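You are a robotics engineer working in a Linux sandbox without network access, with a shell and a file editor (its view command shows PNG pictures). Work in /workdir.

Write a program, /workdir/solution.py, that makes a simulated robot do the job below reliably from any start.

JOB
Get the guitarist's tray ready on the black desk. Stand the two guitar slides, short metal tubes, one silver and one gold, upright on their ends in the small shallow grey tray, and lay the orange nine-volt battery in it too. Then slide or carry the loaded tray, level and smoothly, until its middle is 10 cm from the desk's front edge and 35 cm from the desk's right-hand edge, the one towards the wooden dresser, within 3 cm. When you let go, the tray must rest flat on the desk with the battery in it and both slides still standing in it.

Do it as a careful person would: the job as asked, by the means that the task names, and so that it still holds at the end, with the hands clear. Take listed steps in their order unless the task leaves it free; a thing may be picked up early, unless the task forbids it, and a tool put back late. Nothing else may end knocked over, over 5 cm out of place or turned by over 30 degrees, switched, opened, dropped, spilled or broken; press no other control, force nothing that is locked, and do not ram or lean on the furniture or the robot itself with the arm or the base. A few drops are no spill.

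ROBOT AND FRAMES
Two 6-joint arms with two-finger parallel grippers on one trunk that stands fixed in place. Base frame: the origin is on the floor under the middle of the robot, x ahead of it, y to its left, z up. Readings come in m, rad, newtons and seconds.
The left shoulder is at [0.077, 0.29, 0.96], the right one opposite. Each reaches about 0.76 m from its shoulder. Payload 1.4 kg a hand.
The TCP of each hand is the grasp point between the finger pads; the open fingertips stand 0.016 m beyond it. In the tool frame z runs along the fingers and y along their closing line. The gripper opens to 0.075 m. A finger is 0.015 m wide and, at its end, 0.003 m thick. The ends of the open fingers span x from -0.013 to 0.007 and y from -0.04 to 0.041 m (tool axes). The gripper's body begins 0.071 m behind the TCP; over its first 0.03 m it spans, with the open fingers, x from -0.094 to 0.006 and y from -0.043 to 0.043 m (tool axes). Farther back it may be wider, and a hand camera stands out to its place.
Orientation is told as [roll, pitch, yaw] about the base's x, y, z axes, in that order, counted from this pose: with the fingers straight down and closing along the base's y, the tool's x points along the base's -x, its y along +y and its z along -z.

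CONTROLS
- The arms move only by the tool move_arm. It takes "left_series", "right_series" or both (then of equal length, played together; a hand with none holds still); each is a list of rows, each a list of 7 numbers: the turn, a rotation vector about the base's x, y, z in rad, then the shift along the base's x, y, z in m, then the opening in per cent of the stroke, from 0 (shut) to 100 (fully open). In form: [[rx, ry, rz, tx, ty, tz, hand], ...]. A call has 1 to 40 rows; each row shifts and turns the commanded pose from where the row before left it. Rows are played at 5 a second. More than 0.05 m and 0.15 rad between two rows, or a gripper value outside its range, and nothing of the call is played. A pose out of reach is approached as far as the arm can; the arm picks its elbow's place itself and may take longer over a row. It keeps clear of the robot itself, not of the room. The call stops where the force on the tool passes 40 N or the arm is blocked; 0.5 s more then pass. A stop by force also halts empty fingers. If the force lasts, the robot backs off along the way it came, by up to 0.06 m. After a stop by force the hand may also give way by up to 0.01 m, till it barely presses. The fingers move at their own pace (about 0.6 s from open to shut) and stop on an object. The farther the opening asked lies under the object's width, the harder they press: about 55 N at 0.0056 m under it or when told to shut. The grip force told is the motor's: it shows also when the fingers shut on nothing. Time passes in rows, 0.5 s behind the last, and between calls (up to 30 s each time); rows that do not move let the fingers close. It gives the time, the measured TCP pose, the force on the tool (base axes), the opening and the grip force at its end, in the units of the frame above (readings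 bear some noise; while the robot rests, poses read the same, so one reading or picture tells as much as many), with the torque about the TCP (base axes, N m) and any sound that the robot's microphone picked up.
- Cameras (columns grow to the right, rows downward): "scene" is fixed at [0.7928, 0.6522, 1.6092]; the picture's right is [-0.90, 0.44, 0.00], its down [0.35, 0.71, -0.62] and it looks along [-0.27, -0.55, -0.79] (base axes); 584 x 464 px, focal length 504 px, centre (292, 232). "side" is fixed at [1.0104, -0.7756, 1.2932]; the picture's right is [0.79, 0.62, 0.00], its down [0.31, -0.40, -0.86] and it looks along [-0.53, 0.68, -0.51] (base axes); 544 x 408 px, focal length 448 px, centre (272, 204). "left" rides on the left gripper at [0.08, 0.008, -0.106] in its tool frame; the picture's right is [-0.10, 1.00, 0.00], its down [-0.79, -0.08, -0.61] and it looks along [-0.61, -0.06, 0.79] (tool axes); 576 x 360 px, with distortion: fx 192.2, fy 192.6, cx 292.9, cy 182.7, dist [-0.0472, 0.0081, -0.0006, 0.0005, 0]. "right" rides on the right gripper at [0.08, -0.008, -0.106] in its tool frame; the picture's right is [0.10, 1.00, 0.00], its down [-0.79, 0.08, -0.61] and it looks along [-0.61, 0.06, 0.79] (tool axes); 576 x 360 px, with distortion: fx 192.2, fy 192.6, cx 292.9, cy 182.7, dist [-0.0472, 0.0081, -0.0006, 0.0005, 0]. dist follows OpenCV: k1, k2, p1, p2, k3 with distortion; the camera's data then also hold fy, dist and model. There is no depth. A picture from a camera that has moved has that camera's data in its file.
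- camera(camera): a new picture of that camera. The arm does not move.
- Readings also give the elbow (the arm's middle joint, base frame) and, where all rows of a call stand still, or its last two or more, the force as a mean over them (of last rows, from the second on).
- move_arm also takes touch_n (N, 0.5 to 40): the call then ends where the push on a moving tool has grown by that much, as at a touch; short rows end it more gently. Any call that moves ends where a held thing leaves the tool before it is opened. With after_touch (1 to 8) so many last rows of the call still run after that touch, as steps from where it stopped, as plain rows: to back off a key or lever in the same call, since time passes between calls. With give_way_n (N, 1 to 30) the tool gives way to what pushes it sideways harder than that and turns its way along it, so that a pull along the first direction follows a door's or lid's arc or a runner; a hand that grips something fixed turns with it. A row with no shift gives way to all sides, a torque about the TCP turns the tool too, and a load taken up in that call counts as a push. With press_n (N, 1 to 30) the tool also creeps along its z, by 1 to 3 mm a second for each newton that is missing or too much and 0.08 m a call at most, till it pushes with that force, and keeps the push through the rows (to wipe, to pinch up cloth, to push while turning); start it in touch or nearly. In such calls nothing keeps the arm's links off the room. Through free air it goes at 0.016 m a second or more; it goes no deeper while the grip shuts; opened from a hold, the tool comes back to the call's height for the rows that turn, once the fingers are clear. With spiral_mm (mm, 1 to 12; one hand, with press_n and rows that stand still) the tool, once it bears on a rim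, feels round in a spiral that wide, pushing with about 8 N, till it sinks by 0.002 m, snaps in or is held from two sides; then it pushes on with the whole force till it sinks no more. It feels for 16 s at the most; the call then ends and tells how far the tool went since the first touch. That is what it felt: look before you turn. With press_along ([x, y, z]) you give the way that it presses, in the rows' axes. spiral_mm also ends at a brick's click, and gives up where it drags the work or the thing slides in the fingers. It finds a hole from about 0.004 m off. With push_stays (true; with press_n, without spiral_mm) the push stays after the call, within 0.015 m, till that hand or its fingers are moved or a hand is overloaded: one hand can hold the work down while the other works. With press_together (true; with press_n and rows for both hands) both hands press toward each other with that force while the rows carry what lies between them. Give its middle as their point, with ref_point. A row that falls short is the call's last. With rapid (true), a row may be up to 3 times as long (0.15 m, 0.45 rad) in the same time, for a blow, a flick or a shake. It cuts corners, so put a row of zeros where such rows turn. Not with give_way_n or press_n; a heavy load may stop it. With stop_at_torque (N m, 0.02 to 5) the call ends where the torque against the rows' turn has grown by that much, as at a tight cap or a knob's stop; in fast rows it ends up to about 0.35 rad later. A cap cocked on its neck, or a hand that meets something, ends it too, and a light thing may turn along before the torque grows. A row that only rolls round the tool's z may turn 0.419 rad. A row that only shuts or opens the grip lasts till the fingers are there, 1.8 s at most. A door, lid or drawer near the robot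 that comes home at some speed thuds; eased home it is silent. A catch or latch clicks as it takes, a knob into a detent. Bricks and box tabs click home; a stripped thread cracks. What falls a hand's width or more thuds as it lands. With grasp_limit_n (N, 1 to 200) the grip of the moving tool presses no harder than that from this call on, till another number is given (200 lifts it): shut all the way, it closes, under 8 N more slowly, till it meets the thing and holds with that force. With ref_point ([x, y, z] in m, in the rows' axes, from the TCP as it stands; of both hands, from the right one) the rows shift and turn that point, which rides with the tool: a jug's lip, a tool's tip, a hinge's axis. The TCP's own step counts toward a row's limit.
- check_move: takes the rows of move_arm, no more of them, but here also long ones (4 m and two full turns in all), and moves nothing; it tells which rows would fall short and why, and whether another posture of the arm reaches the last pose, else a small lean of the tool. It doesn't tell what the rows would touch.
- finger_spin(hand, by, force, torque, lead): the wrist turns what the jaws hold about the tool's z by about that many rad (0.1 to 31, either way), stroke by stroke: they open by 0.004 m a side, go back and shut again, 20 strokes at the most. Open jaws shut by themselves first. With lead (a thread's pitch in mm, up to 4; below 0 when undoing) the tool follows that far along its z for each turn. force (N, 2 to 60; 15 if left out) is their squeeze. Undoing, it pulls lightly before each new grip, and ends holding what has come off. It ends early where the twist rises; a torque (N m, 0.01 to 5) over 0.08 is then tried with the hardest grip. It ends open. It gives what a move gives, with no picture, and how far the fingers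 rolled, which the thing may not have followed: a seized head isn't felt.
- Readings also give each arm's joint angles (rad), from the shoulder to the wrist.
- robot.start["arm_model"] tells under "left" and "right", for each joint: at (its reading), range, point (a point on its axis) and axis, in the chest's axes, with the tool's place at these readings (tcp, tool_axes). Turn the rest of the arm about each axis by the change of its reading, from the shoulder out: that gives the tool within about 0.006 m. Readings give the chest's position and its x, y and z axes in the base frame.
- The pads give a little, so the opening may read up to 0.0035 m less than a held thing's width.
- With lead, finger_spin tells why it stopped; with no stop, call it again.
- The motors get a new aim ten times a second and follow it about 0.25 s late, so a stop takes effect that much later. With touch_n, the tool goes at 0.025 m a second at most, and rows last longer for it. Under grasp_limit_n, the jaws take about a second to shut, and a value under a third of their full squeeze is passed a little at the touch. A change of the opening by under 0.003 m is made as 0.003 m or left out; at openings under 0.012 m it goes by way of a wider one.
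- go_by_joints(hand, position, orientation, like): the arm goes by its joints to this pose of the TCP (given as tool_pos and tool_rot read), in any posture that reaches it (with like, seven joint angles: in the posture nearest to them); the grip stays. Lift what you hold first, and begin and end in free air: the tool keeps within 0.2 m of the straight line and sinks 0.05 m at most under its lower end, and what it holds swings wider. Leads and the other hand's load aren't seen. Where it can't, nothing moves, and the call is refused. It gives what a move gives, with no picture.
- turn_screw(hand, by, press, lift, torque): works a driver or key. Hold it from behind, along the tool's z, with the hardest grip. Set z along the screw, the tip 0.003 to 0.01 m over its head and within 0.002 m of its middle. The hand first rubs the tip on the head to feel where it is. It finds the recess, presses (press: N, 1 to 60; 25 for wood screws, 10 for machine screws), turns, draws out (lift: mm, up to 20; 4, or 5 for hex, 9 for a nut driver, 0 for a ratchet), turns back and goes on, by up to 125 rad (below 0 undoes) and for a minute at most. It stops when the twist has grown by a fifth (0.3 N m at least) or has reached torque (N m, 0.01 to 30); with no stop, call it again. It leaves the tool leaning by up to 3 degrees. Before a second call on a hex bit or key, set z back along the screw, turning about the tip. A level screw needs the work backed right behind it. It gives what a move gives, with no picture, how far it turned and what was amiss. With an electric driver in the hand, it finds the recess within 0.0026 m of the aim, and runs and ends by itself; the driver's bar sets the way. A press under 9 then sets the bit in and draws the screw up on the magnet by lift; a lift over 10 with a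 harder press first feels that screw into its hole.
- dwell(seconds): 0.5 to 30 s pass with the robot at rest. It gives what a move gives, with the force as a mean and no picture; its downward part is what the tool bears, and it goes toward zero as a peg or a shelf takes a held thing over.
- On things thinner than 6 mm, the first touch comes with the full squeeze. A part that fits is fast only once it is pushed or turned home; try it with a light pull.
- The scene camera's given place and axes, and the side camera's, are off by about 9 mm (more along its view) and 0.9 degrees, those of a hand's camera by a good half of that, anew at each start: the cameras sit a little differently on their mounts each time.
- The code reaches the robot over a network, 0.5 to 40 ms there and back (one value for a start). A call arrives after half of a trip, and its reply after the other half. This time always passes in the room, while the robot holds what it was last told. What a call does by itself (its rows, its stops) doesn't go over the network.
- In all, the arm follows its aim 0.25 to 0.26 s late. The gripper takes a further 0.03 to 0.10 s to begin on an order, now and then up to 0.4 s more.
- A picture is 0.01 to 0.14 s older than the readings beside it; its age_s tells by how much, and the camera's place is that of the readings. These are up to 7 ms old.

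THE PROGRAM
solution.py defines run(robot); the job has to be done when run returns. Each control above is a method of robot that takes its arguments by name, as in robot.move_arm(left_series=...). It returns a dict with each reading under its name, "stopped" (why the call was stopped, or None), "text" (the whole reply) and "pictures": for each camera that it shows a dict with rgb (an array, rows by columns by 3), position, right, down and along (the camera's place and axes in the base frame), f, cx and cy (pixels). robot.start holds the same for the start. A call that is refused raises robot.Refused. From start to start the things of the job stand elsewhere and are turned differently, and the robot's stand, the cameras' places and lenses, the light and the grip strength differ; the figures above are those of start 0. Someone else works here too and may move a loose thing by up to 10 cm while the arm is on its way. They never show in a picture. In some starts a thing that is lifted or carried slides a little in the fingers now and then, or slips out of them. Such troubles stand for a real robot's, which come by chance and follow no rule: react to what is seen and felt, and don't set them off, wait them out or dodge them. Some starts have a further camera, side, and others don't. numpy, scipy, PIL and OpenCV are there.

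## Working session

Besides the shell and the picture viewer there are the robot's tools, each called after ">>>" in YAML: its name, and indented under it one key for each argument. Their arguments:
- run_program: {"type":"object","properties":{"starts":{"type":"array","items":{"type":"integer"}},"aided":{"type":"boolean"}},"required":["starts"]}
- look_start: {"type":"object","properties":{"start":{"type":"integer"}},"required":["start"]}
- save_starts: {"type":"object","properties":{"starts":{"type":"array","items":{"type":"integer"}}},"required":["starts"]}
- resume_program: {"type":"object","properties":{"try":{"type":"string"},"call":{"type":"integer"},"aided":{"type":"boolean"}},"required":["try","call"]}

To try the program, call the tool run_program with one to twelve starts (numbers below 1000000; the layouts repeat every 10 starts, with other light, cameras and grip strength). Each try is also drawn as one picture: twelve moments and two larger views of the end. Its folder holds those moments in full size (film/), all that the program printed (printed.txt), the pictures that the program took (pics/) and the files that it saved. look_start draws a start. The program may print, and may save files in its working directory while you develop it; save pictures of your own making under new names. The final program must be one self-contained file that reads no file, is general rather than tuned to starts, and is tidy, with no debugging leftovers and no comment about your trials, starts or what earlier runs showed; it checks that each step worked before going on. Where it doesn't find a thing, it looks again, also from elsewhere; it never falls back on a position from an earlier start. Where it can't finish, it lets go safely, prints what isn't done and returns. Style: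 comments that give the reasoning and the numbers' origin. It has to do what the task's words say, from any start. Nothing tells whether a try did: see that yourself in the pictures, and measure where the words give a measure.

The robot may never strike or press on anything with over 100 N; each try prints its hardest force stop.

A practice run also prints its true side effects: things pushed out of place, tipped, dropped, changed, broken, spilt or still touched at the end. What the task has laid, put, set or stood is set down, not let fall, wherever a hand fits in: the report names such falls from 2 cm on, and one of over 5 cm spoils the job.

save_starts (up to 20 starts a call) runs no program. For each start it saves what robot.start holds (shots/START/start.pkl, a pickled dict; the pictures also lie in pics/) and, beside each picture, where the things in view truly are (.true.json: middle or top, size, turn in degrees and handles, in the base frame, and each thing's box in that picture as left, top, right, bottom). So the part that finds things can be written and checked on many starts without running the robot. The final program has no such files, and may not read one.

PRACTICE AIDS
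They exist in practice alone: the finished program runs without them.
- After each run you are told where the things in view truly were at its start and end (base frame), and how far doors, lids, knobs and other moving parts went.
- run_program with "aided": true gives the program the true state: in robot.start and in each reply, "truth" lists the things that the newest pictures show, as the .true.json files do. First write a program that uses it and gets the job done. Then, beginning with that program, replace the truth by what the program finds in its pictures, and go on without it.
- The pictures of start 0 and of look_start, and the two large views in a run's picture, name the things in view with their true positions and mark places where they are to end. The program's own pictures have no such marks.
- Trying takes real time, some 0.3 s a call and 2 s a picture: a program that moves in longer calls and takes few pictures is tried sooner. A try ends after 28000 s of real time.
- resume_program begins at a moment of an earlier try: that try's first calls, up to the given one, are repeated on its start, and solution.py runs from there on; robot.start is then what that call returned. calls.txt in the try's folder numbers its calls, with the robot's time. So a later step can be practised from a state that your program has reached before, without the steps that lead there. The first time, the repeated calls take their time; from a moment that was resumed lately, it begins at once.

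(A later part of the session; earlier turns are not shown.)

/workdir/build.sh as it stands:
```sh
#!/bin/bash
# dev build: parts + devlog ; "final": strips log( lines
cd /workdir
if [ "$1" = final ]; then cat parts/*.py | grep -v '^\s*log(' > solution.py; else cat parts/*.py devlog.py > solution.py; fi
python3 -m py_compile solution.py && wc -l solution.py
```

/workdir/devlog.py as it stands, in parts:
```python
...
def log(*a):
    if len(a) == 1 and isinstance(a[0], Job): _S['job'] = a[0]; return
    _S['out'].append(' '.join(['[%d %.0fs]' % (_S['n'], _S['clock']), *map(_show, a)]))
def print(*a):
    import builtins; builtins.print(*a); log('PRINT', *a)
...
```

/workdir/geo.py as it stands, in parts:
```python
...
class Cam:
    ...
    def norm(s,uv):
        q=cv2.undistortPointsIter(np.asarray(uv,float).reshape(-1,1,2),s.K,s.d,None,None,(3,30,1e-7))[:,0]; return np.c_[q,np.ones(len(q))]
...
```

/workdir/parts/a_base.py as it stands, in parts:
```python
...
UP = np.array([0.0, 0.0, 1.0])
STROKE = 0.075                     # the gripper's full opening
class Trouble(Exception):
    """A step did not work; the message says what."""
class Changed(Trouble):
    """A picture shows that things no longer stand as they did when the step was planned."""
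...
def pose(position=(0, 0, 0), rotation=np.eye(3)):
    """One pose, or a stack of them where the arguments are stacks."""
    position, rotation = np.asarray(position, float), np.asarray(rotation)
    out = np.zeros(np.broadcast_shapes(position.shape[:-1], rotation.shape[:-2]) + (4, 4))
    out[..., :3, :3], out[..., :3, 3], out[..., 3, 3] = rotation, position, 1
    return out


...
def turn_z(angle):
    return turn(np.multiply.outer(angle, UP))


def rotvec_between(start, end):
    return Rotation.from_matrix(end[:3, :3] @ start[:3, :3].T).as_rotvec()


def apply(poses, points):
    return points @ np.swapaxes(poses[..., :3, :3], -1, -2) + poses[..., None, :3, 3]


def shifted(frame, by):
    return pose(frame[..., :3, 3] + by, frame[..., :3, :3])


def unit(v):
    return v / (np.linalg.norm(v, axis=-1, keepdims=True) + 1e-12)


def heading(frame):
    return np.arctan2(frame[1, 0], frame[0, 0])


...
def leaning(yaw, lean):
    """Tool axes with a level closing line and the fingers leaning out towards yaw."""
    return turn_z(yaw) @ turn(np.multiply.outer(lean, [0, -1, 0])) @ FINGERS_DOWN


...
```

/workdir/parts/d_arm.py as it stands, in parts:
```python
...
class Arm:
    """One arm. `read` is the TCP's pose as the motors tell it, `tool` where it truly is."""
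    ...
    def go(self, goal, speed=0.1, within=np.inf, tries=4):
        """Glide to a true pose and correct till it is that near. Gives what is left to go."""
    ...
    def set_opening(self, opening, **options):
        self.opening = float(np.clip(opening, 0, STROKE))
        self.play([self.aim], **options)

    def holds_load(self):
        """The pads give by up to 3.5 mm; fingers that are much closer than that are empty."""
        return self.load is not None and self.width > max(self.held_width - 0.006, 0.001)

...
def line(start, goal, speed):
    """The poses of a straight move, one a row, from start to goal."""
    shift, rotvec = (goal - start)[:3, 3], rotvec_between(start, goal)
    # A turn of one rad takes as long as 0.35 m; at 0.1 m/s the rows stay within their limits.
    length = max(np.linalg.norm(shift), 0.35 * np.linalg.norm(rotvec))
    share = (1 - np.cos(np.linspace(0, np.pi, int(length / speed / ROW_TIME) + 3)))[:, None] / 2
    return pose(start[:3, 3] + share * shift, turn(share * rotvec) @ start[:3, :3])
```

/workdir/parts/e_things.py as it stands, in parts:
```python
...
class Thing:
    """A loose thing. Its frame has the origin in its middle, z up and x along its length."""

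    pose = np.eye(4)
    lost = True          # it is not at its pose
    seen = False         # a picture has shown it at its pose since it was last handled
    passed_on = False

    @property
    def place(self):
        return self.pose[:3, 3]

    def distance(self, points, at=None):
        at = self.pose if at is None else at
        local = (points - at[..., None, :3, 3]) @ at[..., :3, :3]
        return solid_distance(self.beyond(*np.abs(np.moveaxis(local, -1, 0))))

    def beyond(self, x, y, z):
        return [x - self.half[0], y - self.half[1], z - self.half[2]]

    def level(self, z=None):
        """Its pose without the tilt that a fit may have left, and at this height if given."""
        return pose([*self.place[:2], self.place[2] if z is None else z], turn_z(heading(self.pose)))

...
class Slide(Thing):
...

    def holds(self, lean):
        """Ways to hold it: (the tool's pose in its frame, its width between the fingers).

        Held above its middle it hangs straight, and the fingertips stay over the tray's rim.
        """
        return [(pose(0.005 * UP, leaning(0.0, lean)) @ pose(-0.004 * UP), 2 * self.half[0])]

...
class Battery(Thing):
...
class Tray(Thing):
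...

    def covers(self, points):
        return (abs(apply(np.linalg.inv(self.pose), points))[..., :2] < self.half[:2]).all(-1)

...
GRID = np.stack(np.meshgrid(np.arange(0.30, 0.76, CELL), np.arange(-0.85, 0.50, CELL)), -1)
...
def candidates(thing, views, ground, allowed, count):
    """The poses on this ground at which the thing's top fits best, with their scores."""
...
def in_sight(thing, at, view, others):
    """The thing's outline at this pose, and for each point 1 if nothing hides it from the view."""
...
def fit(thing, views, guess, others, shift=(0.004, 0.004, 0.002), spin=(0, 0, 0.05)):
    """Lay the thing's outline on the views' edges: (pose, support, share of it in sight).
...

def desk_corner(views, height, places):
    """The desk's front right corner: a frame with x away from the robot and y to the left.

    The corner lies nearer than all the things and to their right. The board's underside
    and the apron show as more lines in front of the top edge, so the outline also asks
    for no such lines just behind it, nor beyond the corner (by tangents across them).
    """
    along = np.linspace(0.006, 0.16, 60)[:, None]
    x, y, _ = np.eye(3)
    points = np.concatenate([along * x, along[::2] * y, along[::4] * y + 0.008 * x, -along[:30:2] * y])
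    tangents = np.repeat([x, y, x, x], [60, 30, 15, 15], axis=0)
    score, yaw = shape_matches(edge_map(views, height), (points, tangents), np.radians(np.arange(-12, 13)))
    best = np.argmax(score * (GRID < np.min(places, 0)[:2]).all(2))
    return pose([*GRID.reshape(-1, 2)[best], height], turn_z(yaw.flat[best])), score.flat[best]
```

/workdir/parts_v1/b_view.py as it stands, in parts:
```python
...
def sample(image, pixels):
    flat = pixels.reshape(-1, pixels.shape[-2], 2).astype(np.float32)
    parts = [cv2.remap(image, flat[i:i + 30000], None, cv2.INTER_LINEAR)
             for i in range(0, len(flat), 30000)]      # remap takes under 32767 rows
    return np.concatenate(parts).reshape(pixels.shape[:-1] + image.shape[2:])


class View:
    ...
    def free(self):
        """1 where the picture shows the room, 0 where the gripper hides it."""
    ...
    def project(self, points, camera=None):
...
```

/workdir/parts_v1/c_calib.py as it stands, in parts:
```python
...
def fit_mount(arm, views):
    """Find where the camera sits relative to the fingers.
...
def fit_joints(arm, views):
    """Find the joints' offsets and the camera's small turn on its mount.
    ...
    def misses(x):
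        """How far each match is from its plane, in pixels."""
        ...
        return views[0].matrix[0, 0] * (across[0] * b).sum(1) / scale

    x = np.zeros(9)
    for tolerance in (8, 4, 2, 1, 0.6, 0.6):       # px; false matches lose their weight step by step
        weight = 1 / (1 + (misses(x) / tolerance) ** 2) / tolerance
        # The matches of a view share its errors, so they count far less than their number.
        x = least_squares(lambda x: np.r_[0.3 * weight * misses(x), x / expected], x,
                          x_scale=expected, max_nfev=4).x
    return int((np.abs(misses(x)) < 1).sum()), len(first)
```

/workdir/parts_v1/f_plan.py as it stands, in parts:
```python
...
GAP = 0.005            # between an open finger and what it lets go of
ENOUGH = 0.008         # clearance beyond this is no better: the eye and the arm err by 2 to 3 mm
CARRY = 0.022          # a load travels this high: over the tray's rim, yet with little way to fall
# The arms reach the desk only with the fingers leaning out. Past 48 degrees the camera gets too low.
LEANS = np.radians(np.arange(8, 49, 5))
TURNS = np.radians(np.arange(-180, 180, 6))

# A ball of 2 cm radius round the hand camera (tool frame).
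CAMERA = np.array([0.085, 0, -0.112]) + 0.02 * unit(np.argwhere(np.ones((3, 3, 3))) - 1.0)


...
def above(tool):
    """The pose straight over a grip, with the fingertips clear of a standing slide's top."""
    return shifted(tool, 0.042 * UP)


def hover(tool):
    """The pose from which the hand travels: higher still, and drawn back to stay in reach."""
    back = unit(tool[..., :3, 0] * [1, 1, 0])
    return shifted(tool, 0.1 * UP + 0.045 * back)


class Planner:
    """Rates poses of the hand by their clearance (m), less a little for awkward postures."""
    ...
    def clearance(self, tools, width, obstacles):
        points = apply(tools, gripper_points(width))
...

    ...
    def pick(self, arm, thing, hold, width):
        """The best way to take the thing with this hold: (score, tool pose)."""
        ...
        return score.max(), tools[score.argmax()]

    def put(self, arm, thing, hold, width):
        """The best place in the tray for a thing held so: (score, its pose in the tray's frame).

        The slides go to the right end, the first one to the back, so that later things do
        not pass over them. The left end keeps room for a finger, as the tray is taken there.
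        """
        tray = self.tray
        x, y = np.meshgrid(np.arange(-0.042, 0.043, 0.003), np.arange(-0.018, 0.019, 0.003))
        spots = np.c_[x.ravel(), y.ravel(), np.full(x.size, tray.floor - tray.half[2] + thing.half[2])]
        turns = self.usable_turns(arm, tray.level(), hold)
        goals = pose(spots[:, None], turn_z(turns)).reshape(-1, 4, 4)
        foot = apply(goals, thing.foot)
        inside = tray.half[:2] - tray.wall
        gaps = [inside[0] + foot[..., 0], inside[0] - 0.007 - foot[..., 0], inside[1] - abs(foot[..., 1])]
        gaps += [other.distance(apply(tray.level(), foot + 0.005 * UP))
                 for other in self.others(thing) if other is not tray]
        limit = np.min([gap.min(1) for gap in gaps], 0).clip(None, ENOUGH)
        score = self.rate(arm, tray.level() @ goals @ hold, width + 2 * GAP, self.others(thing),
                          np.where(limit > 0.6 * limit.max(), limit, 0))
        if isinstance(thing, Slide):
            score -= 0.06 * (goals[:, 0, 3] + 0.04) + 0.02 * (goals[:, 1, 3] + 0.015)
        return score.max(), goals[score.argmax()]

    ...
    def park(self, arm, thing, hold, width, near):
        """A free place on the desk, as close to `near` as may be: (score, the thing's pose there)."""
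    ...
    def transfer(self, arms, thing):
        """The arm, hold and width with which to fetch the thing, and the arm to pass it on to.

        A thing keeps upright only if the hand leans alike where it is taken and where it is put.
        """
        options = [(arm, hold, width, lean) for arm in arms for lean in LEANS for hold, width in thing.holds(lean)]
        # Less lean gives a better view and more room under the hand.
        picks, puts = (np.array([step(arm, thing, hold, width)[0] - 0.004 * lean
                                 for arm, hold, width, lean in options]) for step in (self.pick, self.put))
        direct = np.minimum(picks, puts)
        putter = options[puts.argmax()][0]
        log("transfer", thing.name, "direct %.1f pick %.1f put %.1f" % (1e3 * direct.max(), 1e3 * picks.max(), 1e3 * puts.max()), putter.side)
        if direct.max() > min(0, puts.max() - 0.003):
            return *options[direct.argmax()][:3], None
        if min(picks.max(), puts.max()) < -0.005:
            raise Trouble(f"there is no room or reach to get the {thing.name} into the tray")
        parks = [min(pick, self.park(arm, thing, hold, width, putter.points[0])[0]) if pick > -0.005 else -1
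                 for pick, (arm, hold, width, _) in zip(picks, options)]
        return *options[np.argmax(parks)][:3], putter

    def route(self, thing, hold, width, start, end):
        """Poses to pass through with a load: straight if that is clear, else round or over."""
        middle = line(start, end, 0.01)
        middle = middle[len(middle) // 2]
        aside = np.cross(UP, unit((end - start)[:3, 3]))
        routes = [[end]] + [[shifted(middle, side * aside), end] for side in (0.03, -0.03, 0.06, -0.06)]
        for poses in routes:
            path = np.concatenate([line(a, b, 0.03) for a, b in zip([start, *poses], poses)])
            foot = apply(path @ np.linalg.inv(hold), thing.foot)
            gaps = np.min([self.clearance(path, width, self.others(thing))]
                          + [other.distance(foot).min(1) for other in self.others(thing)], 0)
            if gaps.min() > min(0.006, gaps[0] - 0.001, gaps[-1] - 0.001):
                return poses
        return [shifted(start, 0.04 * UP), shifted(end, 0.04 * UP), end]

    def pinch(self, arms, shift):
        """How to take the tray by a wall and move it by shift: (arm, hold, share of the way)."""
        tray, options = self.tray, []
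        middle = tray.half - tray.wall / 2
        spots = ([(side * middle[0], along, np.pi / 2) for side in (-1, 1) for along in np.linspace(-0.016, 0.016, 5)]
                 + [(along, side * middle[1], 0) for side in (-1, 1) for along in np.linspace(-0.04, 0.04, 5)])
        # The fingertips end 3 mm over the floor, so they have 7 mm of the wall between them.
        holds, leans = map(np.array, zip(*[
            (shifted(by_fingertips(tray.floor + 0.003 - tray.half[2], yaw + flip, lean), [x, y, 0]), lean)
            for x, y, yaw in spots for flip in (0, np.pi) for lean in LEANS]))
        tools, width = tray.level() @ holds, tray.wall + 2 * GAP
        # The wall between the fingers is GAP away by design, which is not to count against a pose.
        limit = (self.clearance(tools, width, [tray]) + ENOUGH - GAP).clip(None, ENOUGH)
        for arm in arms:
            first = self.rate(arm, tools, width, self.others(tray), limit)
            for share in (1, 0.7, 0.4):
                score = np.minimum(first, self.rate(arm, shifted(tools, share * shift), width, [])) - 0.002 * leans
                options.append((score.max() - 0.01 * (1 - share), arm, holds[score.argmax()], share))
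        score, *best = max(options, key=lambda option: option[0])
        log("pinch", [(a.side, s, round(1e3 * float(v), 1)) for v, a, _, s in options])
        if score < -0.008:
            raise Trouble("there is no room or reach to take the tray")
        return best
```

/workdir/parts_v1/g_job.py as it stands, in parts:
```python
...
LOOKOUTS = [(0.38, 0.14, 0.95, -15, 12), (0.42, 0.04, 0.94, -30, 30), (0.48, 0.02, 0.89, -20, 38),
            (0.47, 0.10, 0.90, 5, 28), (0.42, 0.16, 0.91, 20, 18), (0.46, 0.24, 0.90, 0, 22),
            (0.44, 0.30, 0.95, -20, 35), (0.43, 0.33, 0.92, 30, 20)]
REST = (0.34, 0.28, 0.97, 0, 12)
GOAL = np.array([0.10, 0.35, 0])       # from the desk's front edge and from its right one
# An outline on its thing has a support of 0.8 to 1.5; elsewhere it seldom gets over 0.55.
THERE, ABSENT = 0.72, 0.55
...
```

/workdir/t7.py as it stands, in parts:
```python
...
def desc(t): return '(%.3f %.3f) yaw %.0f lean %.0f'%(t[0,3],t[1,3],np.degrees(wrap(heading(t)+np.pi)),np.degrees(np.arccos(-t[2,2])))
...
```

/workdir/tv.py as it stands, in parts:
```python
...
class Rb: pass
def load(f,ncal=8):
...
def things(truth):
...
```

```bash
cd /workdir && python3 - <<'EOF'
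def sub(f,a,b):
    s=open(f).read(); assert s.count(a)==1,(f,a,s.count(a)); open(f,'w').write(s.replace(a,b))
f='parts/e_things.py'
sub(f,'''    def holds(self, lean):
        """Across its width''','''    @property
    def foot(self):
        """The terminals stand 3.6 mm out of one end of the case, and it may be either."""
        return super().foot * [1 + 0.0036 / self.half[0], 1, 1]

    def holds(self, lean):
        """Across its width''')
f='parts/f_plan.py'
sub(f,"CARRY = 0.022 ","CARRY = 0.025 ")
sub(f,'''        The slides go to the right end, the first one to the back, so that later things do
        not pass over them. The left end keeps room for a finger, as the tray is taken there.
''','''        The left end keeps room for a finger, as the tray is taken there.
''')
sub(f,'''            score -= 0.06 * (goals[:, 0, 3] + 0.04) + 0.02 * (goals[:, 1, 3] + 0.015)
''','''            taken = any(isinstance(other, Slide) and tray.covers(other.place) for other in self.others(thing))
            score -= 0.15 * np.linalg.norm(goals[:, :2, 3] - SLIDE_SPOTS[taken], axis=1)
''')
sub(f,'''TURNS = np.radians(np.arange(-180, 180, 6))
''','''TURNS = np.radians(np.arange(-180, 180, 6))
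# In the tray's frame: the first slide goes to the back of the right end and the second before
# it, so that no hand has to reach over one and the left half stays free for the battery.
SLIDE_SPOTS = np.array([[-0.039, -0.013], [-0.022, 0.014]])
''')
sub(f,"            taken = any(","            taken = sum(")
sub(f,'''        if direct.max() > min(0, puts.max() - 0.003):
''','''        if direct.max() > min(-0.003 if thing.passed_on else 0.001, puts.max() - 0.003):
''')
s=open(f).read()
a=s.index('    def route('); b=s.index('    def pinch(')
s=s[:a]+'''    def route(self, arm, goal):
        """Where the hand stops on its way to bring the load over this goal.

        The way is straight if that is clear, else round or over what stands in it.
        """
        thing, others = arm.load, self.others(arm.load)
        end = shifted(goal @ arm.hold, CARRY * UP)
        start = shifted(arm.tool, max(end[2, 3] - arm.tool[2, 3], 0) * UP)

        def foot_gaps(path, sunk):
            foot = apply(path @ np.linalg.inv(arm.hold), thing.foot) - sunk * UP
            return np.min([other.distance(foot).min(1) for other in others], 0)

        def is_clear(corners):
            path = np.concatenate([line(a, b, 0.03) for a, b in zip(corners, corners[1:])])
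            gaps = np.minimum(self.clearance(path, arm.held_width, others), foot_gaps(path, 0))
            return gaps.min() > min(0.005, gaps[0] - 0.001, gaps[-1] - 0.001)

        middle, aside = line(start, end, np.inf)[1], np.cross(UP, unit((end - start)[:3, 3]))
        level = [[start, end]] + [[start, shifted(middle, side * aside), end] for side in (0.03, -0.03, 0.06, -0.06)]
        over = [shifted(at, (end[2, 3] + 0.037 - at[2, 3]) * UP) for at in (start, end)]
        corners = next(filter(is_clear, level), [start, *over, end])
        # A load that has slid down would ram the tray, so the hand stops to look at it before it
        # comes over anything, and every 3 cm while it is there.
        stops = [start] * (start[2, 3] - arm.tool[2, 3] > 0.003)
        for a, b in zip(corners, corners[1:]):
            path, last = line(a, b, 0.02), a
            for at, gap in zip(path, foot_gaps(path, 0.018)):
                if gap < 0.005 and min(apart(at, last), 2 * apart(at, b)) > 0.03:
                    stops.append(last := at)
            stops.append(b)
        return stops

'''+s[b:]
open(f,'w').write(s)
sub('parts/a_base.py','''def unit(v):''','''def apart(a, b):
    return np.linalg.norm((a - b)[:3, 3])


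def unit(v):''')
sub('parts/e_things.py',"return (abs(apply(np.linalg.inv(self.pose), points))[..., :2] < self.half[:2]).all(-1)","return (abs((points - self.place) @ self.pose[:3, :2]) < self.half[:2]).all(-1)")
s=open('parts/g_job.py').read()
head=s[:s.index('# An outline on its thing')]
open('parts/g_job.py','w').write(head+'''# An outline has a support of 0.75 to 1.5 on its thing (a silver slide against the grey tray, seen
# from low down, only 0.5), under 0.45 at an empty place, and up to 0.75 where it fits best by chance.
FOUND, THERE, ABSENT = 0.8, 0.72, 0.45
SLOW = 0.04                            # m/s among the things


def lookout(arm, x, y, z, yaw, lean):
    return pose([x, arm.sign * y, z], leaning(arm.sign * np.radians(yaw), np.radians(lean)))


class Job:
    def __init__(self, robot):
        self.arms = [Arm(robot, "left"), Arm(robot, "right")]
        self.tray, self.slides, self.battery = Tray(), [Slide(), Slide()], Battery()
        self.things = [self.tray, *self.slides, self.battery]
        self.desk = self.plan = None
        self.busy = self.arms[1]

    # ------------------------------------------------------------ seeing

    def survey(self, aside):
        """Calibrate both hands, then find the desk and the things. aside shifts the lookouts."""
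        views = []
        for arm in self.arms:
            self.use(arm)
            for place in LOOKOUTS:
                arm.go(shifted(lookout(arm, *place), aside))
                views.append(arm.look())
            calibrate(arm, views[-len(LOOKOUTS):])
        # The tray's rim is sharpest in the edge map that lies at its true height.
        guess, _ = max((candidates(self.tray, views, ground, 1, 1)[0] for ground in np.arange(0.7, 0.81, 0.01)),
                       key=lambda found: found[1])
        height = fit(self.tray, views, guess, [], (0.005, 0.005, 0.005))[0][2, 3] - self.tray.half[2]
        self.desk, sharpness = desk_corner(views[len(LOOKOUTS):], height, guess[:3, 3] - 0.03)
        log("desk", self.desk[:3, 3].round(3), np.degrees(heading(self.desk)).round(1), "%.2f" % sharpness)
        for arm in self.arms:
            arm.ground = height
        if sharpness < 0.4 or not self.find(self.tray, views):
            raise Trouble("the tray and the desk's corner are not both to be seen")
        for thing in self.things[1:]:
            self.find(thing, views)
        self.plan = Planner(self.desk, self.tray, self.things)

    def known(self, but):
        return [thing for thing in self.things if thing is not but and not thing.lost]

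    def contents(self):
        return [thing for thing in self.known(self.tray)
                if self.tray.covers(thing.place) and thing is not self.busy.load]

    def rests_at(self, thing, place):
        """How high over the desk the thing's middle is if it rests at this place."""
        return thing.half[2] + self.tray.floor * (thing is not self.tray and self.tray.covers(place))

    def note(self, thing, at):
        """Take this as the thing's pose; what is in the tray goes with the tray."""
        if thing is self.tray:
            at = at @ pose(rotation=turn_z(np.pi * (at[:3, 0] @ thing.pose[:3, 0] < 0)))
            for inside in self.contents():
                inside.pose = at @ np.linalg.inv(thing.pose) @ inside.pose
        thing.pose, thing.lost, thing.seen = at, False, True

    def find(self, thing, views, to_beat=0.0):
        """Search the desk's free front part in these views for the thing."""
        ground = views[0].arm.ground
        points = np.dstack([GRID, np.full(GRID.shape[:2], ground + 0.01)])
        x, y, _ = np.moveaxis(apply(np.linalg.inv(self.desk), points), -1, 0)
        allowed = (x > 0) & (x < 0.2) & (y > 0)
        others = [other for other in self.known(thing) if thing is not self.tray or other not in self.contents()]
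        for other in others:
            if self.tray not in (thing, other):
                allowed &= other.distance(points) > 0.005
        # What is in the tray hides part of its outline, and nothing else has a shape like it.
        best, found = max(THERE if thing is self.tray else FOUND, to_beat), None
        for guess, _ in candidates(thing, views, ground, allowed, 5):
            guess[2, 3] = ground + self.rests_at(thing, guess[:3, 3])
            clear = [view for view in views
                     if sample(view.free, view.project(apply(guess, thing.foot)[None])).mean() > 0.8]
            for view in sorted(clear or views, key=lambda view: apart(view.camera, guess))[:2]:
                at, support, share = fit(thing, [view], guess, others)
                if support > best and share > 0.55:
                    best, found = support, at
        if found is not None:
            self.note(thing, found)
        log("find", thing, found is not None, "%.2f" % best, len(views))
        return found is not None

    def follow(self, thing, view):
        """Bring the thing's place up to date, if the view shows enough of it."""
        arm, rest = view.arm, self.rests_at(thing, thing.place)
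        guess = thing.level(arm.ground + rest)
        share = in_sight(thing, guess, view, self.known(thing))[1].mean() * (apart(guess, view.camera) < 0.3)
        support = 0
        if share > 0.35:
            # Only a nearly whole outline tells by its size how far off it is; a part would creep along the view.
            whole = share > 0.7
            at, support, _ = fit(thing, [view], guess, self.known(thing), (0.004, 0.004, 0.002 if whole else 0.0003))
            if support > THERE:
                self.note(thing, at)
                arm.ground += 0.4 * whole * (at[2, 3] - rest - arm.ground)
            log("see", thing, "%.2f %.2f" % (support, share))
        if support <= THERE and (thing.lost or share > 0.5):
            if not self.find(thing, [view], support + 0.15) and support < ABSENT:
                thing.lost, thing.seen = True, False

    def follow_load(self, view):
        """Measure how the thing sits in the fingers: where it was, or up to 2 cm lower."""
        arm, thing = view.arm, view.arm.load
        guess = view.tool @ np.linalg.inv(arm.hold)
        fits = [fit(thing, [view], shifted(guess, -slid * UP), self.known(thing),
                    (0.0015, 0.001, 0.003 if slid else 0.0015), (0, 0, 0.01)) for slid in (0, 0.006, 0.012, 0.018)]
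        at, support, share = max(fits, key=lambda found: found[1] + 0.05 * (found is fits[0]))
        if support < THERE:       # it may have swung round in the fingers
            at, support, share = max((at, support, share), fit(thing, [view], at, self.known(thing),
                                     (0.005, 0.001, 0.005), (0, 0.2, 0.01)), key=lambda found: found[1])
        log("held", "%.2f %.2f" % (support, share), (1e3 * (at - guess)[:3, 3]).round(1), np.degrees(np.linalg.norm(rotvec_between(at, guess))).round())
        thing.pose = at if support > ABSENT and share > 0.25 else guess
        arm.hold = np.linalg.inv(thing.pose) @ view.tool
        log("see", thing)

    def look(self, arm):
        """Take a picture and bring up to date all that it shows well."""
        view = arm.look()
        if arm.load:
            self.follow_load(view)
        for thing in self.things:
            if thing is not arm.load and not (self.tray.lost and thing in self.contents()):
                self.follow(thing, view)

    def watch(self, arm, target):
        """Look in the course of a step, and break it off if it no longer fits what is seen."""
        if arm.load and not arm.holds_load():
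            raise Trouble(f"the {arm.load.name} has slipped from the fingers")
        poses, hold = [thing.pose for thing in self.things], arm.hold
        self.look(arm)
        if target and target.lost:
            raise Changed(f"the {target.name} is no longer where it was")
        if arm.load and apart(hold, arm.hold) > 0.005:
            raise Changed(f"the {arm.load.name} has slid in the fingers")
        for thing, before in zip(self.things, poses):
            if thing is not arm.load and apart(thing.pose, before) > 0.018:
                raise Changed(f"the {thing.name} has moved")

    def seek(self):
        """Look from one lookout after the other, the nearest first, till every thing has been seen."""
        for thing in self.things:
            arms = sorted(self.arms, key=lambda arm: np.linalg.norm(arm.points[0] - thing.place))
            for arm in arms:
                for at in sorted((lookout(arm, *place) for place in LOOKOUTS), key=lambda at: apart(at, thing.pose)):
                    if not thing.seen:
                        self.use(arm)
                        arm.go(at)
                        self.look(arm)
            if not thing.seen:
                raise Trouble(f"the {thing.name} is not to be seen")

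    # ------------------------------------------------------------ handling

    def use(self, arm):
        """Only one hand is over the desk at a time."""
        if self.busy not in (None, arm):
            self.busy.go(lookout(self.busy, *REST))
        self.busy = arm

    def close_in(self, arm, target, aim):
        """Look and correct till the hand is at aim(), a pose that follows the target as it is seen."""
        for looks in range(6):
            arm.go(aim(), SLOW, 0.002)
            self.watch(arm, target)
            log("close_in", "%.1f" % (1e3 * apart(aim(), arm.tool)))
            if apart(aim(), arm.tool) < 0.0025 + 0.0005 * looks:
                return
        raise Changed("the hand does not settle")

    def grip(self, arm, thing, hold, width, force):
        """Come down on the thing by stages, looking at each, and shut the fingers on it."""
        def aim():
            return thing.level() @ hold

        self.use(arm)
        room = self.plan.clearance(aim()[None], width + 4 * GAP, self.plan.others(thing))[0]
        arm.opening = min(width + GAP * (4 if room > ENOUGH and thing is not self.tray else 2), STROKE)
        arm.go(hover(aim()))
        self.close_in(arm, thing, lambda: above(aim()))
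        self.close_in(arm, thing, aim)
        arm.set_opening(0, grasp_limit_n=force)
        log("grip", thing, "width %.1f" % (1e3 * arm.width))
        if not max(width - 0.0045, 0.001) < arm.width < width + 0.003:
            raise Trouble(f"the fingers did not get the {thing.name}")
        arm.load, arm.hold, arm.held_width = thing, hold, width

    def let_go(self, arm):
        """Open a little, so as not to push the neighbours, leave straight upwards and look."""
        if arm.opening == 0 and arm.width > 0.001:
            arm.set_opening(arm.width + 0.001 + 2 * GAP)
        if arm.load:
            arm.load.pose = arm.tool @ np.linalg.inv(arm.hold) if arm.load is not self.tray else self.tray.pose
            for thing in (arm.load, self.tray, *self.contents()):
                thing.seen = False
        arm.load, low = None, arm.tool
        if self.plan and low[2, 3] < arm.ground + 0.1:
            arm.go(above(low), SLOW)
            arm.opening = max(arm.opening, 0.05)       # shut fingers would hide what is under them
            arm.go(hover(low))
            self.look(arm)

    def transfer(self, thing):
        """Bring a thing into the tray, or to where the other hand can do that."""
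        arm, hold, width, next_arm = self.plan.transfer(self.arms, thing)
        tool = self.plan.pick(arm, thing, hold, width)[1]
        if isinstance(thing, Slide):
            thing.pose = tool @ np.linalg.inv(hold)
        self.grip(arm, thing, np.linalg.inv(thing.level()) @ tool, width, 30)
        came_from = thing.place
        arm.go(shifted(arm.tool, CARRY * UP), SLOW, 0.004)
        if arm.holds_load():
            self.look(arm)
        if next_arm or not self.put_in_tray(arm):
            self.put_on_desk(arm, next_arm.points[0] if next_arm else came_from)
            thing.passed_on = True
        self.let_go(arm)

    def put_in_tray(self, arm):
        """Set the load down in the tray; False if this hand cannot, as it holds it."""
        for _ in range(6):
            if self.tray.lost:
                self.look(arm)      # it may have been on the move in the last picture
            score, spot = self.plan.put(arm, arm.load, arm.hold, arm.held_width)
            log("put", "%.1f" % (1e3 * score), (1e3 * spot[:2, 3]).round())
            if self.tray.lost or score < -0.004:
                break
            try:
                self.carry(arm, self.tray.level() @ spot, self.tray)
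                self.close_in(arm, self.tray, lambda: shifted(self.tray.level() @ spot @ arm.hold, 0.018 * UP))
                if self.lower(arm, self.tray.level() @ spot):
                    return True
                arm.go(shifted(arm.tool, 0.012 * UP), SLOW)
                self.watch(arm, self.tray)
            except Changed as change:
                print(change)
        return False

    def put_on_desk(self, arm, near):
        for _ in range(4):
            goal = self.plan.park(arm, arm.load, arm.hold, arm.held_width, near)[1]
            goal[2, 3] = arm.ground + arm.load.half[2]
            try:
                self.carry(arm, goal, None)
                return self.lower(arm, goal)
            except Changed as change:
                print(change)
        raise Trouble(f"the {arm.load.name} finds no place on the desk")

    def carry(self, arm, goal, target):
        """Take the load to just over this pose of it."""
        for stop in self.plan.route(arm, goal):
            arm.go(stop, SLOW, 0.004)
            self.watch(arm, target)

    def lower(self, arm, goal):
        """Set the load down at this pose of it; False if something holds it up."""
        tool = goal @ arm.hold
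        left = arm.go(shifted(tool, 0.003 * UP), 0.02, 0.002, 3)
        log("lower", (1e3 * left).round(1))
        if left[2] < -0.005:       # on the tray's rim it would be 7 mm short
            return False
        # The soft arm presses with about 0.5 N for each millimetre that it is sent too far.
        arm.go(shifted(tool, -0.002 * UP), 0.01, 0.001, 2)
        log("lowered", (1e3 * (tool - arm.tool)[:3, 3]).round(1))
        return True

    def to_go(self):
        return (apply(self.desk, GOAL[None])[0] - self.tray.place) * [1, 1, 0]

    def move_tray(self):
        """Take the tray by a wall and slide it over the desk, in one slow, even move."""
        arm, hold, share = self.plan.pinch(self.arms, self.to_go())
        self.grip(arm, self.tray, hold, self.tray.wall, 15)
        arm.hold = np.linalg.inv(self.tray.pose) @ arm.tool
        try:
            arm.go(shifted(arm.tool, share * self.to_go()), 0.03, 0.004, 2)
        finally:
            self.note(self.tray, arm.tool @ np.linalg.inv(arm.hold))
        log("dragged", self.tray, "width %.1f" % (1e3 * arm.width))
        self.let_go(arm)

    def free_hand(self):
        """Put down what a step that was broken off has left in the hand, and lift the hand."""
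        arm = self.busy
        if arm.holds_load() and arm.load is not self.tray:
            self.put_on_desk(arm, arm.tool[:3, 3])
        self.let_go(arm)

    # ------------------------------------------------------------ the whole

    def undone(self):
        """What is not wholly within the tray's rim, in order: the nearer slide first, so that its way is free."""
        slides = sorted(self.slides, key=lambda slide: apart(slide.pose, self.tray.pose))
        return [thing for thing in (*slides, self.battery)
                if thing.lost or not self.tray.covers(apply(thing.pose, 0.9 * thing.foot)).all()]

    def step(self, setbacks):
        """Do the next thing that is to be done; False if there is none."""
        self.free_hand()
        if not self.plan:
            self.survey(np.array([-0.01, -0.01, 0.01]) * setbacks)
        self.seek()
        if self.undone():
            self.transfer(self.undone()[0])
        elif np.linalg.norm(self.to_go()) > 0.012:
            self.move_tray()
        else:
            return False
        return True


def run(robot):
    job, troubles = Job(robot), []
    log(job)
    for _ in range(25):
        try:
            if not job.step(len(troubles)):
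                print("Done.")
                break
        except (Trouble, robot.Refused) as trouble:
            print(trouble)
            troubles.append(str(trouble))
            if troubles.count(str(trouble)) > 3:
                break
    job.free_hand()
    job.use(None)
''')
sub('parts/e_things.py','def desk_corner(views, height, places):','def desk_corner(views, height, limit):')
sub('parts/e_things.py','(GRID < np.min(places, 0)[:2])','(GRID < limit[:2])')
sub('parts/e_things.py',"The corner lies nearer than all the things and to their right.","The corner lies nearer than limit and to its right.")
open('parts/c_calib.py','a').write('''

def calibrate(arm, views):
    mount = arm.mount
    fingers, matches = fit_mount(arm, views), fit_joints(arm, views)
    log("calib", arm.side, "%.2f" % fingers, matches, np.degrees(arm.offsets).round(1))
    # Sound views give the fingers a support of 1 or more, and over 500 matches that agree.
    if fingers < 0.7 or matches < 150:
        arm.mount, arm.offsets = mount, np.zeros(6)
        raise Trouble(f"the {arm.side} camera's pictures do not fit together")
''')
sub('parts/c_calib.py',"return int((np.abs(misses(x)) < 1).sum()), len(first)","return (np.abs(misses(x)) < 1).sum()")
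EOF
./build.sh; cat t7.py
```

```text
1259 solution.py
from tv import *
import tv,json
tv.log=print if len(sys.argv)>2 else (lambda *a:None)
def world(n):
    S=pickle.load(open(f'shots/{n}/start.pkl','rb')); rb=Rb(); rb.start=S; arms=[Arm(rb,h) for h in('left','right')]
    tr={}
    for f in glob.glob(f'shots/{n}/**/*.true.json',recursive=True):
        j=json.load(open(f)); j=j if isinstance(j,list) else j.get('things',j)
        for t in j: tr[(t['name'],tuple(t.get('centre',t.get('top',()))))]=t
    tr=list(tr.values()); top=[t for t in tr if t['name']=='desk top'][0]['top']
    return arms,things(tr),pose([top[0]-.088,top[1]-.57,.76])
def desc(t): return '(%.3f %.3f) yaw %.0f lean %.0f'%(t[0,3],t[1,3],np.degrees(wrap(heading(t)+np.pi)),np.degrees(np.arccos(-t[2,2])))
def sim(arms,T,desk):
    tray=[t for t in T if t.name=='tray'][0]; P=Planner(desk,tray,T); out=[]
    for k in range(8):
        todo=[t for t in T if t is not tray and not tray.covers(t.place[None])[0]]
        if not todo: break
        th=min(todo,key=lambda t:(t.name!='slide',np.linalg.norm(t.place-tray.place)))
        arm,hold,w,to=P.transfer(arms,th); s1,t1=P.pick(arm,th,hold,w)
        if to is None: s2,g=P.put(arm,th,hold,w); loc=g[:2,3]*1e3; g=tray.level()@g
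        else: s2,g=P.park(arm,th,hold,w,to.points[0]); loc='RELAY'
        r=P.route(th,hold,w,shifted(t1,CARRY*UP),shifted(g@hold,CARRY*UP))
        print('  ',th.name,arm.side,'w%.0f'%(w*1e3),desc(t1),'%.1f'%(s1*1e3),'->',desc(g@hold),'%.1f'%(s2*1e3),loc,len(r)); th.pose=g
    goal=apply(desk,np.array([[.1,.35,0]]))[0]
    for k in range(3):
        sh=(goal-tray.place)*[1,1,0]
        if np.linalg.norm(sh)<.01: break
        arm,hold,share=P.pinch(arms,sh); t=tray.level()@hold; print('   pinch',arm.side,desc(t),hold[:2,3]*1e3,share,'clear %.1f'%(1e3*P.clearance(t[None],.0126,P.others(tray))[0]))
        for o in T: o.pose=shifted(o.pose,sh*share)
if __name__=='__main__':
  for n in eval(sys.argv[1]):
    t=time.time(); arms,T,desk=world(n); print(n,[(o.name[0],(o.place[:2]*1e3).round().astype(int).tolist()) for o in T])
    try: sim(arms,T,desk)
    except Trouble as e: print('  TROUBLE',e)
    print('   %.0fs'%(time.time()-t))
```

```bash
cd /workdir && cat > ed.py <<'EOF'
def sub(f,a,b):
    f='parts/'+f+'.py'; s=open(f).read(); assert s.count(a)==1,(f,a,s.count(a)); open(f,'w').write(s.replace(a,b))
def cut(f,a,b,new):
    f='parts/'+f+'.py'; s=open(f).read(); i=s.index(a); j=s.index(b,i) if b else len(s); open(f,'w').write(s[:i]+new+s[j:])
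EOF
python3 - <<'EOF'
from ed import *
cut('e_things','''
    def level(self, z=None):
        """Turned so''','''
    def covers''','''    pose = pose(rotation=turn_z(np.pi / 2))        # its x is kept running to the robot's left
''')
sub('f_plan',"CARRY = 0.025 ","CARRY = 0.022 ")
sub('g_job','''        came_from = thing.place
        arm.go(shifted(arm.tool, CARRY * UP), SLOW, 0.004)
        if arm.holds_load():
            self.look(arm)
''','''        came_from = thing.place
''')
sub('g_job','''            arm.opening = max(arm.opening, 0.05)       # shut fingers would hide what is under them
            arm.go(hover(low))
''','''            arm.go(hover(low))
            arm.set_opening(STROKE)       # for a free view
''')
sub('g_job','''            arm.load.pose = arm.tool @ np.linalg.inv(arm.hold) if arm.load is not self.tray else self.tray.pose
''','''            self.note(arm.load, arm.tool @ np.linalg.inv(arm.hold))
''')
cut('g_job','''        try:
            arm.go(shifted(arm.tool, share''','''        self.let_go(arm)''','''        arm.go(shifted(arm.tool, share * self.to_go()), 0.03, 0.004, 2)
        log("dragged", "width %.1f" % (1e3 * arm.width))
''')
s=open('t7.py').read()
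s=s.replace("r=P.route(th,hold,w,shifted(t1,CARRY*UP),shifted(g@hold,CARRY*UP))","fa=Rb(); fa.load,fa.hold,fa.held_width,fa.tool=th,hold,w,t1; r=P.route(fa,g); th.passed_on=to is not None")
s=s.replace("tray=[t for t in T if t.name=='tray'][0];","tray=[t for t in T if t.name=='tray'][0]; tray.pose=tray.pose@pose(rotation=turn_z(np.pi*(tray.pose[1,0]<0)));")
s=s.replace("print('  ',th.name,arm.side,'w%.0f'%(w*1e3),desc(t1),'%.1f'%(s1*1e3),'->',desc(g@hold),'%.1f'%(s2*1e3),loc,len(r))","print('  ',th.name[0],arm.side[0],'w%.0f'%(w*1e3),'%.1f'%(s1*1e3),'>',desc(g@hold),'%.1f'%(s2*1e3),loc,len(r),'OVER'*int(max(x[2,3] for x in r)>r[-1][2,3]+.02),end=';')")
s=s.replace("'(%.3f %.3f) yaw %.0f lean %.0f'%(t[0,3],t[1,3],","'y%.0f l%.0f'%(")
open('t7.py','w').write(s)
EOF
./build.sh && python3 t7.py "range(10)" | cut -c1-260
```

```text
1249 solution.py
0 [('s', [576, 49]), ('t', [563, -114]), ('s', [558, 172]), ('b', [559, 114])]Traceback (most recent call last):
  File "/workdir/t7.py", line 33, in <module>
    try: sim(arms,T,desk)
         ~~~^^^^^^^^^^^^^
  File "/workdir/t7.py", line 22, in sim
    fa=Rb(); fa.load,fa.hold,fa.held_width,fa.tool=th,hold,w,t1; r=P.route(fa,g); th.passed_on=to is not None
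                                                                   ~~~~~~~^^^^^^
  File "<string>", line 162, in route
TypeError: can't multiply sequence by non-int of type 'numpy.bool'
```

```bash
cd /workdir && python3 - <<'EOF'
from ed import *
sub('f_plan',"stops = [start] * (start[2, 3] - arm.tool[2, 3] > 0.003)","stops = [start] if apart(start, arm.tool) > 0.003 else []")
sub('g_job',"            self.note(arm.load, arm.tool @ np.linalg.inv(arm.hold))\n","            self.note(arm.load, arm.tool @ np.linalg.inv(arm.hold))\n")
EOF
./build.sh && python3 t7.py "range(10)" | cut -c1-300
```

```text
1249 solution.py
0 [('s', [576, 49]), ('t', [563, -114]), ('s', [558, 172]), ('b', [559, 114])]
   s r w25 8.0 > y36 l43 7.6 [-39. -12.] 4 ;   s l w25 8.0 > y-42 l48 7.4 [-21.  15.] 7 ;   b l w26 6.5 > y-36 l43 8.0 [21. -0.] 4 ;   pinch right y0 l23 [61.2 19.1] 1 clear 7.9
   4s
1 [('s', [507, 71]), ('t', [518, -138]), ('s', [503, 128]), ('b', [500, 299])]
   s r w25 8.0 > y42 l33 7.6 [-39. -12.] 4 ;   s l w25 8.0 > y-42 l48 7.5 [-21.  15.] 4 ;   b l w26 7.5 > y-36 l38 7.2 [21. -0.] 4 ;   pinch right y0 l18 [61.2 -5.5] 1 clear 9.9
   4s
2 [('s', [507, 50]), ('t', [513, -180]), ('s', [498, 122]), ('b', [473, 306])]
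   s r w25 8.0 > y48 l28 7.6 [-39. -12.] 3 ;   s r w25 8.0 > y-30 l38 6.7 [-21.  15.] 4 ;   b l w26 6.3 > y-36 l43 7.1 [21. -0.] 4 ;   pinch right y0 l13 [61.2 -6.2] 1 clear 10.5
   4s
3 [('s', [555, 94]), ('t', [555, -5]), ('s', [560, 214]), ('b', [541, 277])]
   s l w25 8.0 > y-36 l38 7.5 [-36. -12.] 3 ;   s l w25 8.0 > y-30 l33 7.0 [-18.  15.] 4 ;   b l w26 7.7 > y-30 l28 7.2 [24. -0.] 4 ;   pinch right y0 l48 [-61.2  21.9] 1 clear 9.0
   4s
4 [('s', [505, 93]), ('t', [508, -4]), ('s', [503, 160]), ('b', [487, 214])]
   s l w25 8.0 > y-48 l33 7.8 [-39. -12.] 3 ;   s l w25 8.0 > y-36 l23 7.4 [-21.  15.] 3 ;   b l w26 8.0 > y-12 l18 7.8 [27. -0.] 4 ;   pinch right y0 l38 [ 61.2 -11.1] 1 clear 9.6
   4s
5 [('s', [511, -9]), ('t', [495, -135]), ('s', [512, 99]), ('b', [501, 213])]
   s r w25 8.0 > y48 l23 7.7 [-39. -12.] 3 ;   s l w25 8.0 > y-42 l43 7.5 [-21.  15.] 4 ;   b l w26 8.0 > y-24 l38 7.7 [24. -0.] 4 ;   pinch right y0 l13 [61.2 -6.2] 1 clear 10.8
   4s
6 [('s', [521, 82]), ('t', [511, -131]), ('s', [506, 157]), ('b', [443, 262])]
   s r w25 7.3 > y42 l33 7.6 [-39. -12.] 3 ;   s l w25 8.0 > y-42 l43 7.5 [-21.  15.] 4 ;   b l w26 7.1 > y-24 l38 7.7 [24. -0.] 4 ;   pinch right y0 l18 [61.2 -5.5] 1 clear 10.4
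   4s
7 [('s', [502, -3]), ('t', [500, -184]), ('s', [495, 75]), ('b', [436, 310])]
   s r w25 7.3 > y54 l18 7.7 [-39. -12.] 4 ;   s r w25 7.6 > y-30 l28 7.1 [-21.  15.] 4 ;   b l w26 6.3 > y-36 l43 7.6 [21. -0.] 4 ;   pinch right y0 l8 [61.2 -6.9] 1 clear 11.0
   4s
8 [('s', [514, -3]), ('t', [525, -183]), ('s', [508, 90]), ('b', [444, 239])]
   s r w25 8.0 > y48 l23 7.7 [-39. -12.] 4 ;   s r w25 7.8 > y-30 l33 6.9 [-21.  15.] 4 ;   b l w26 7.8 > y-42 l48 8.0 [21. -0.] 4 ;   pinch right y0 l13 [61.2 -6.2] 1 clear 8.8
   4s
9 [('s', [500, 53]), ('t', [516, -131]), ('s', [505, 144]), ('b', [470, 252])]
   s r w25 8.0 > y48 l28 7.6 [-39. -12.] 4 ;   s l w25 8.0 > y-42 l43 7.5 [-21.  15.] 3 ;   b l w26 7.0 > y-24 l38 7.7 [24. -0.] 4 ;   pinch right y0 l18 [61.2 -5.5] 1 clear 10.4
   4s
```

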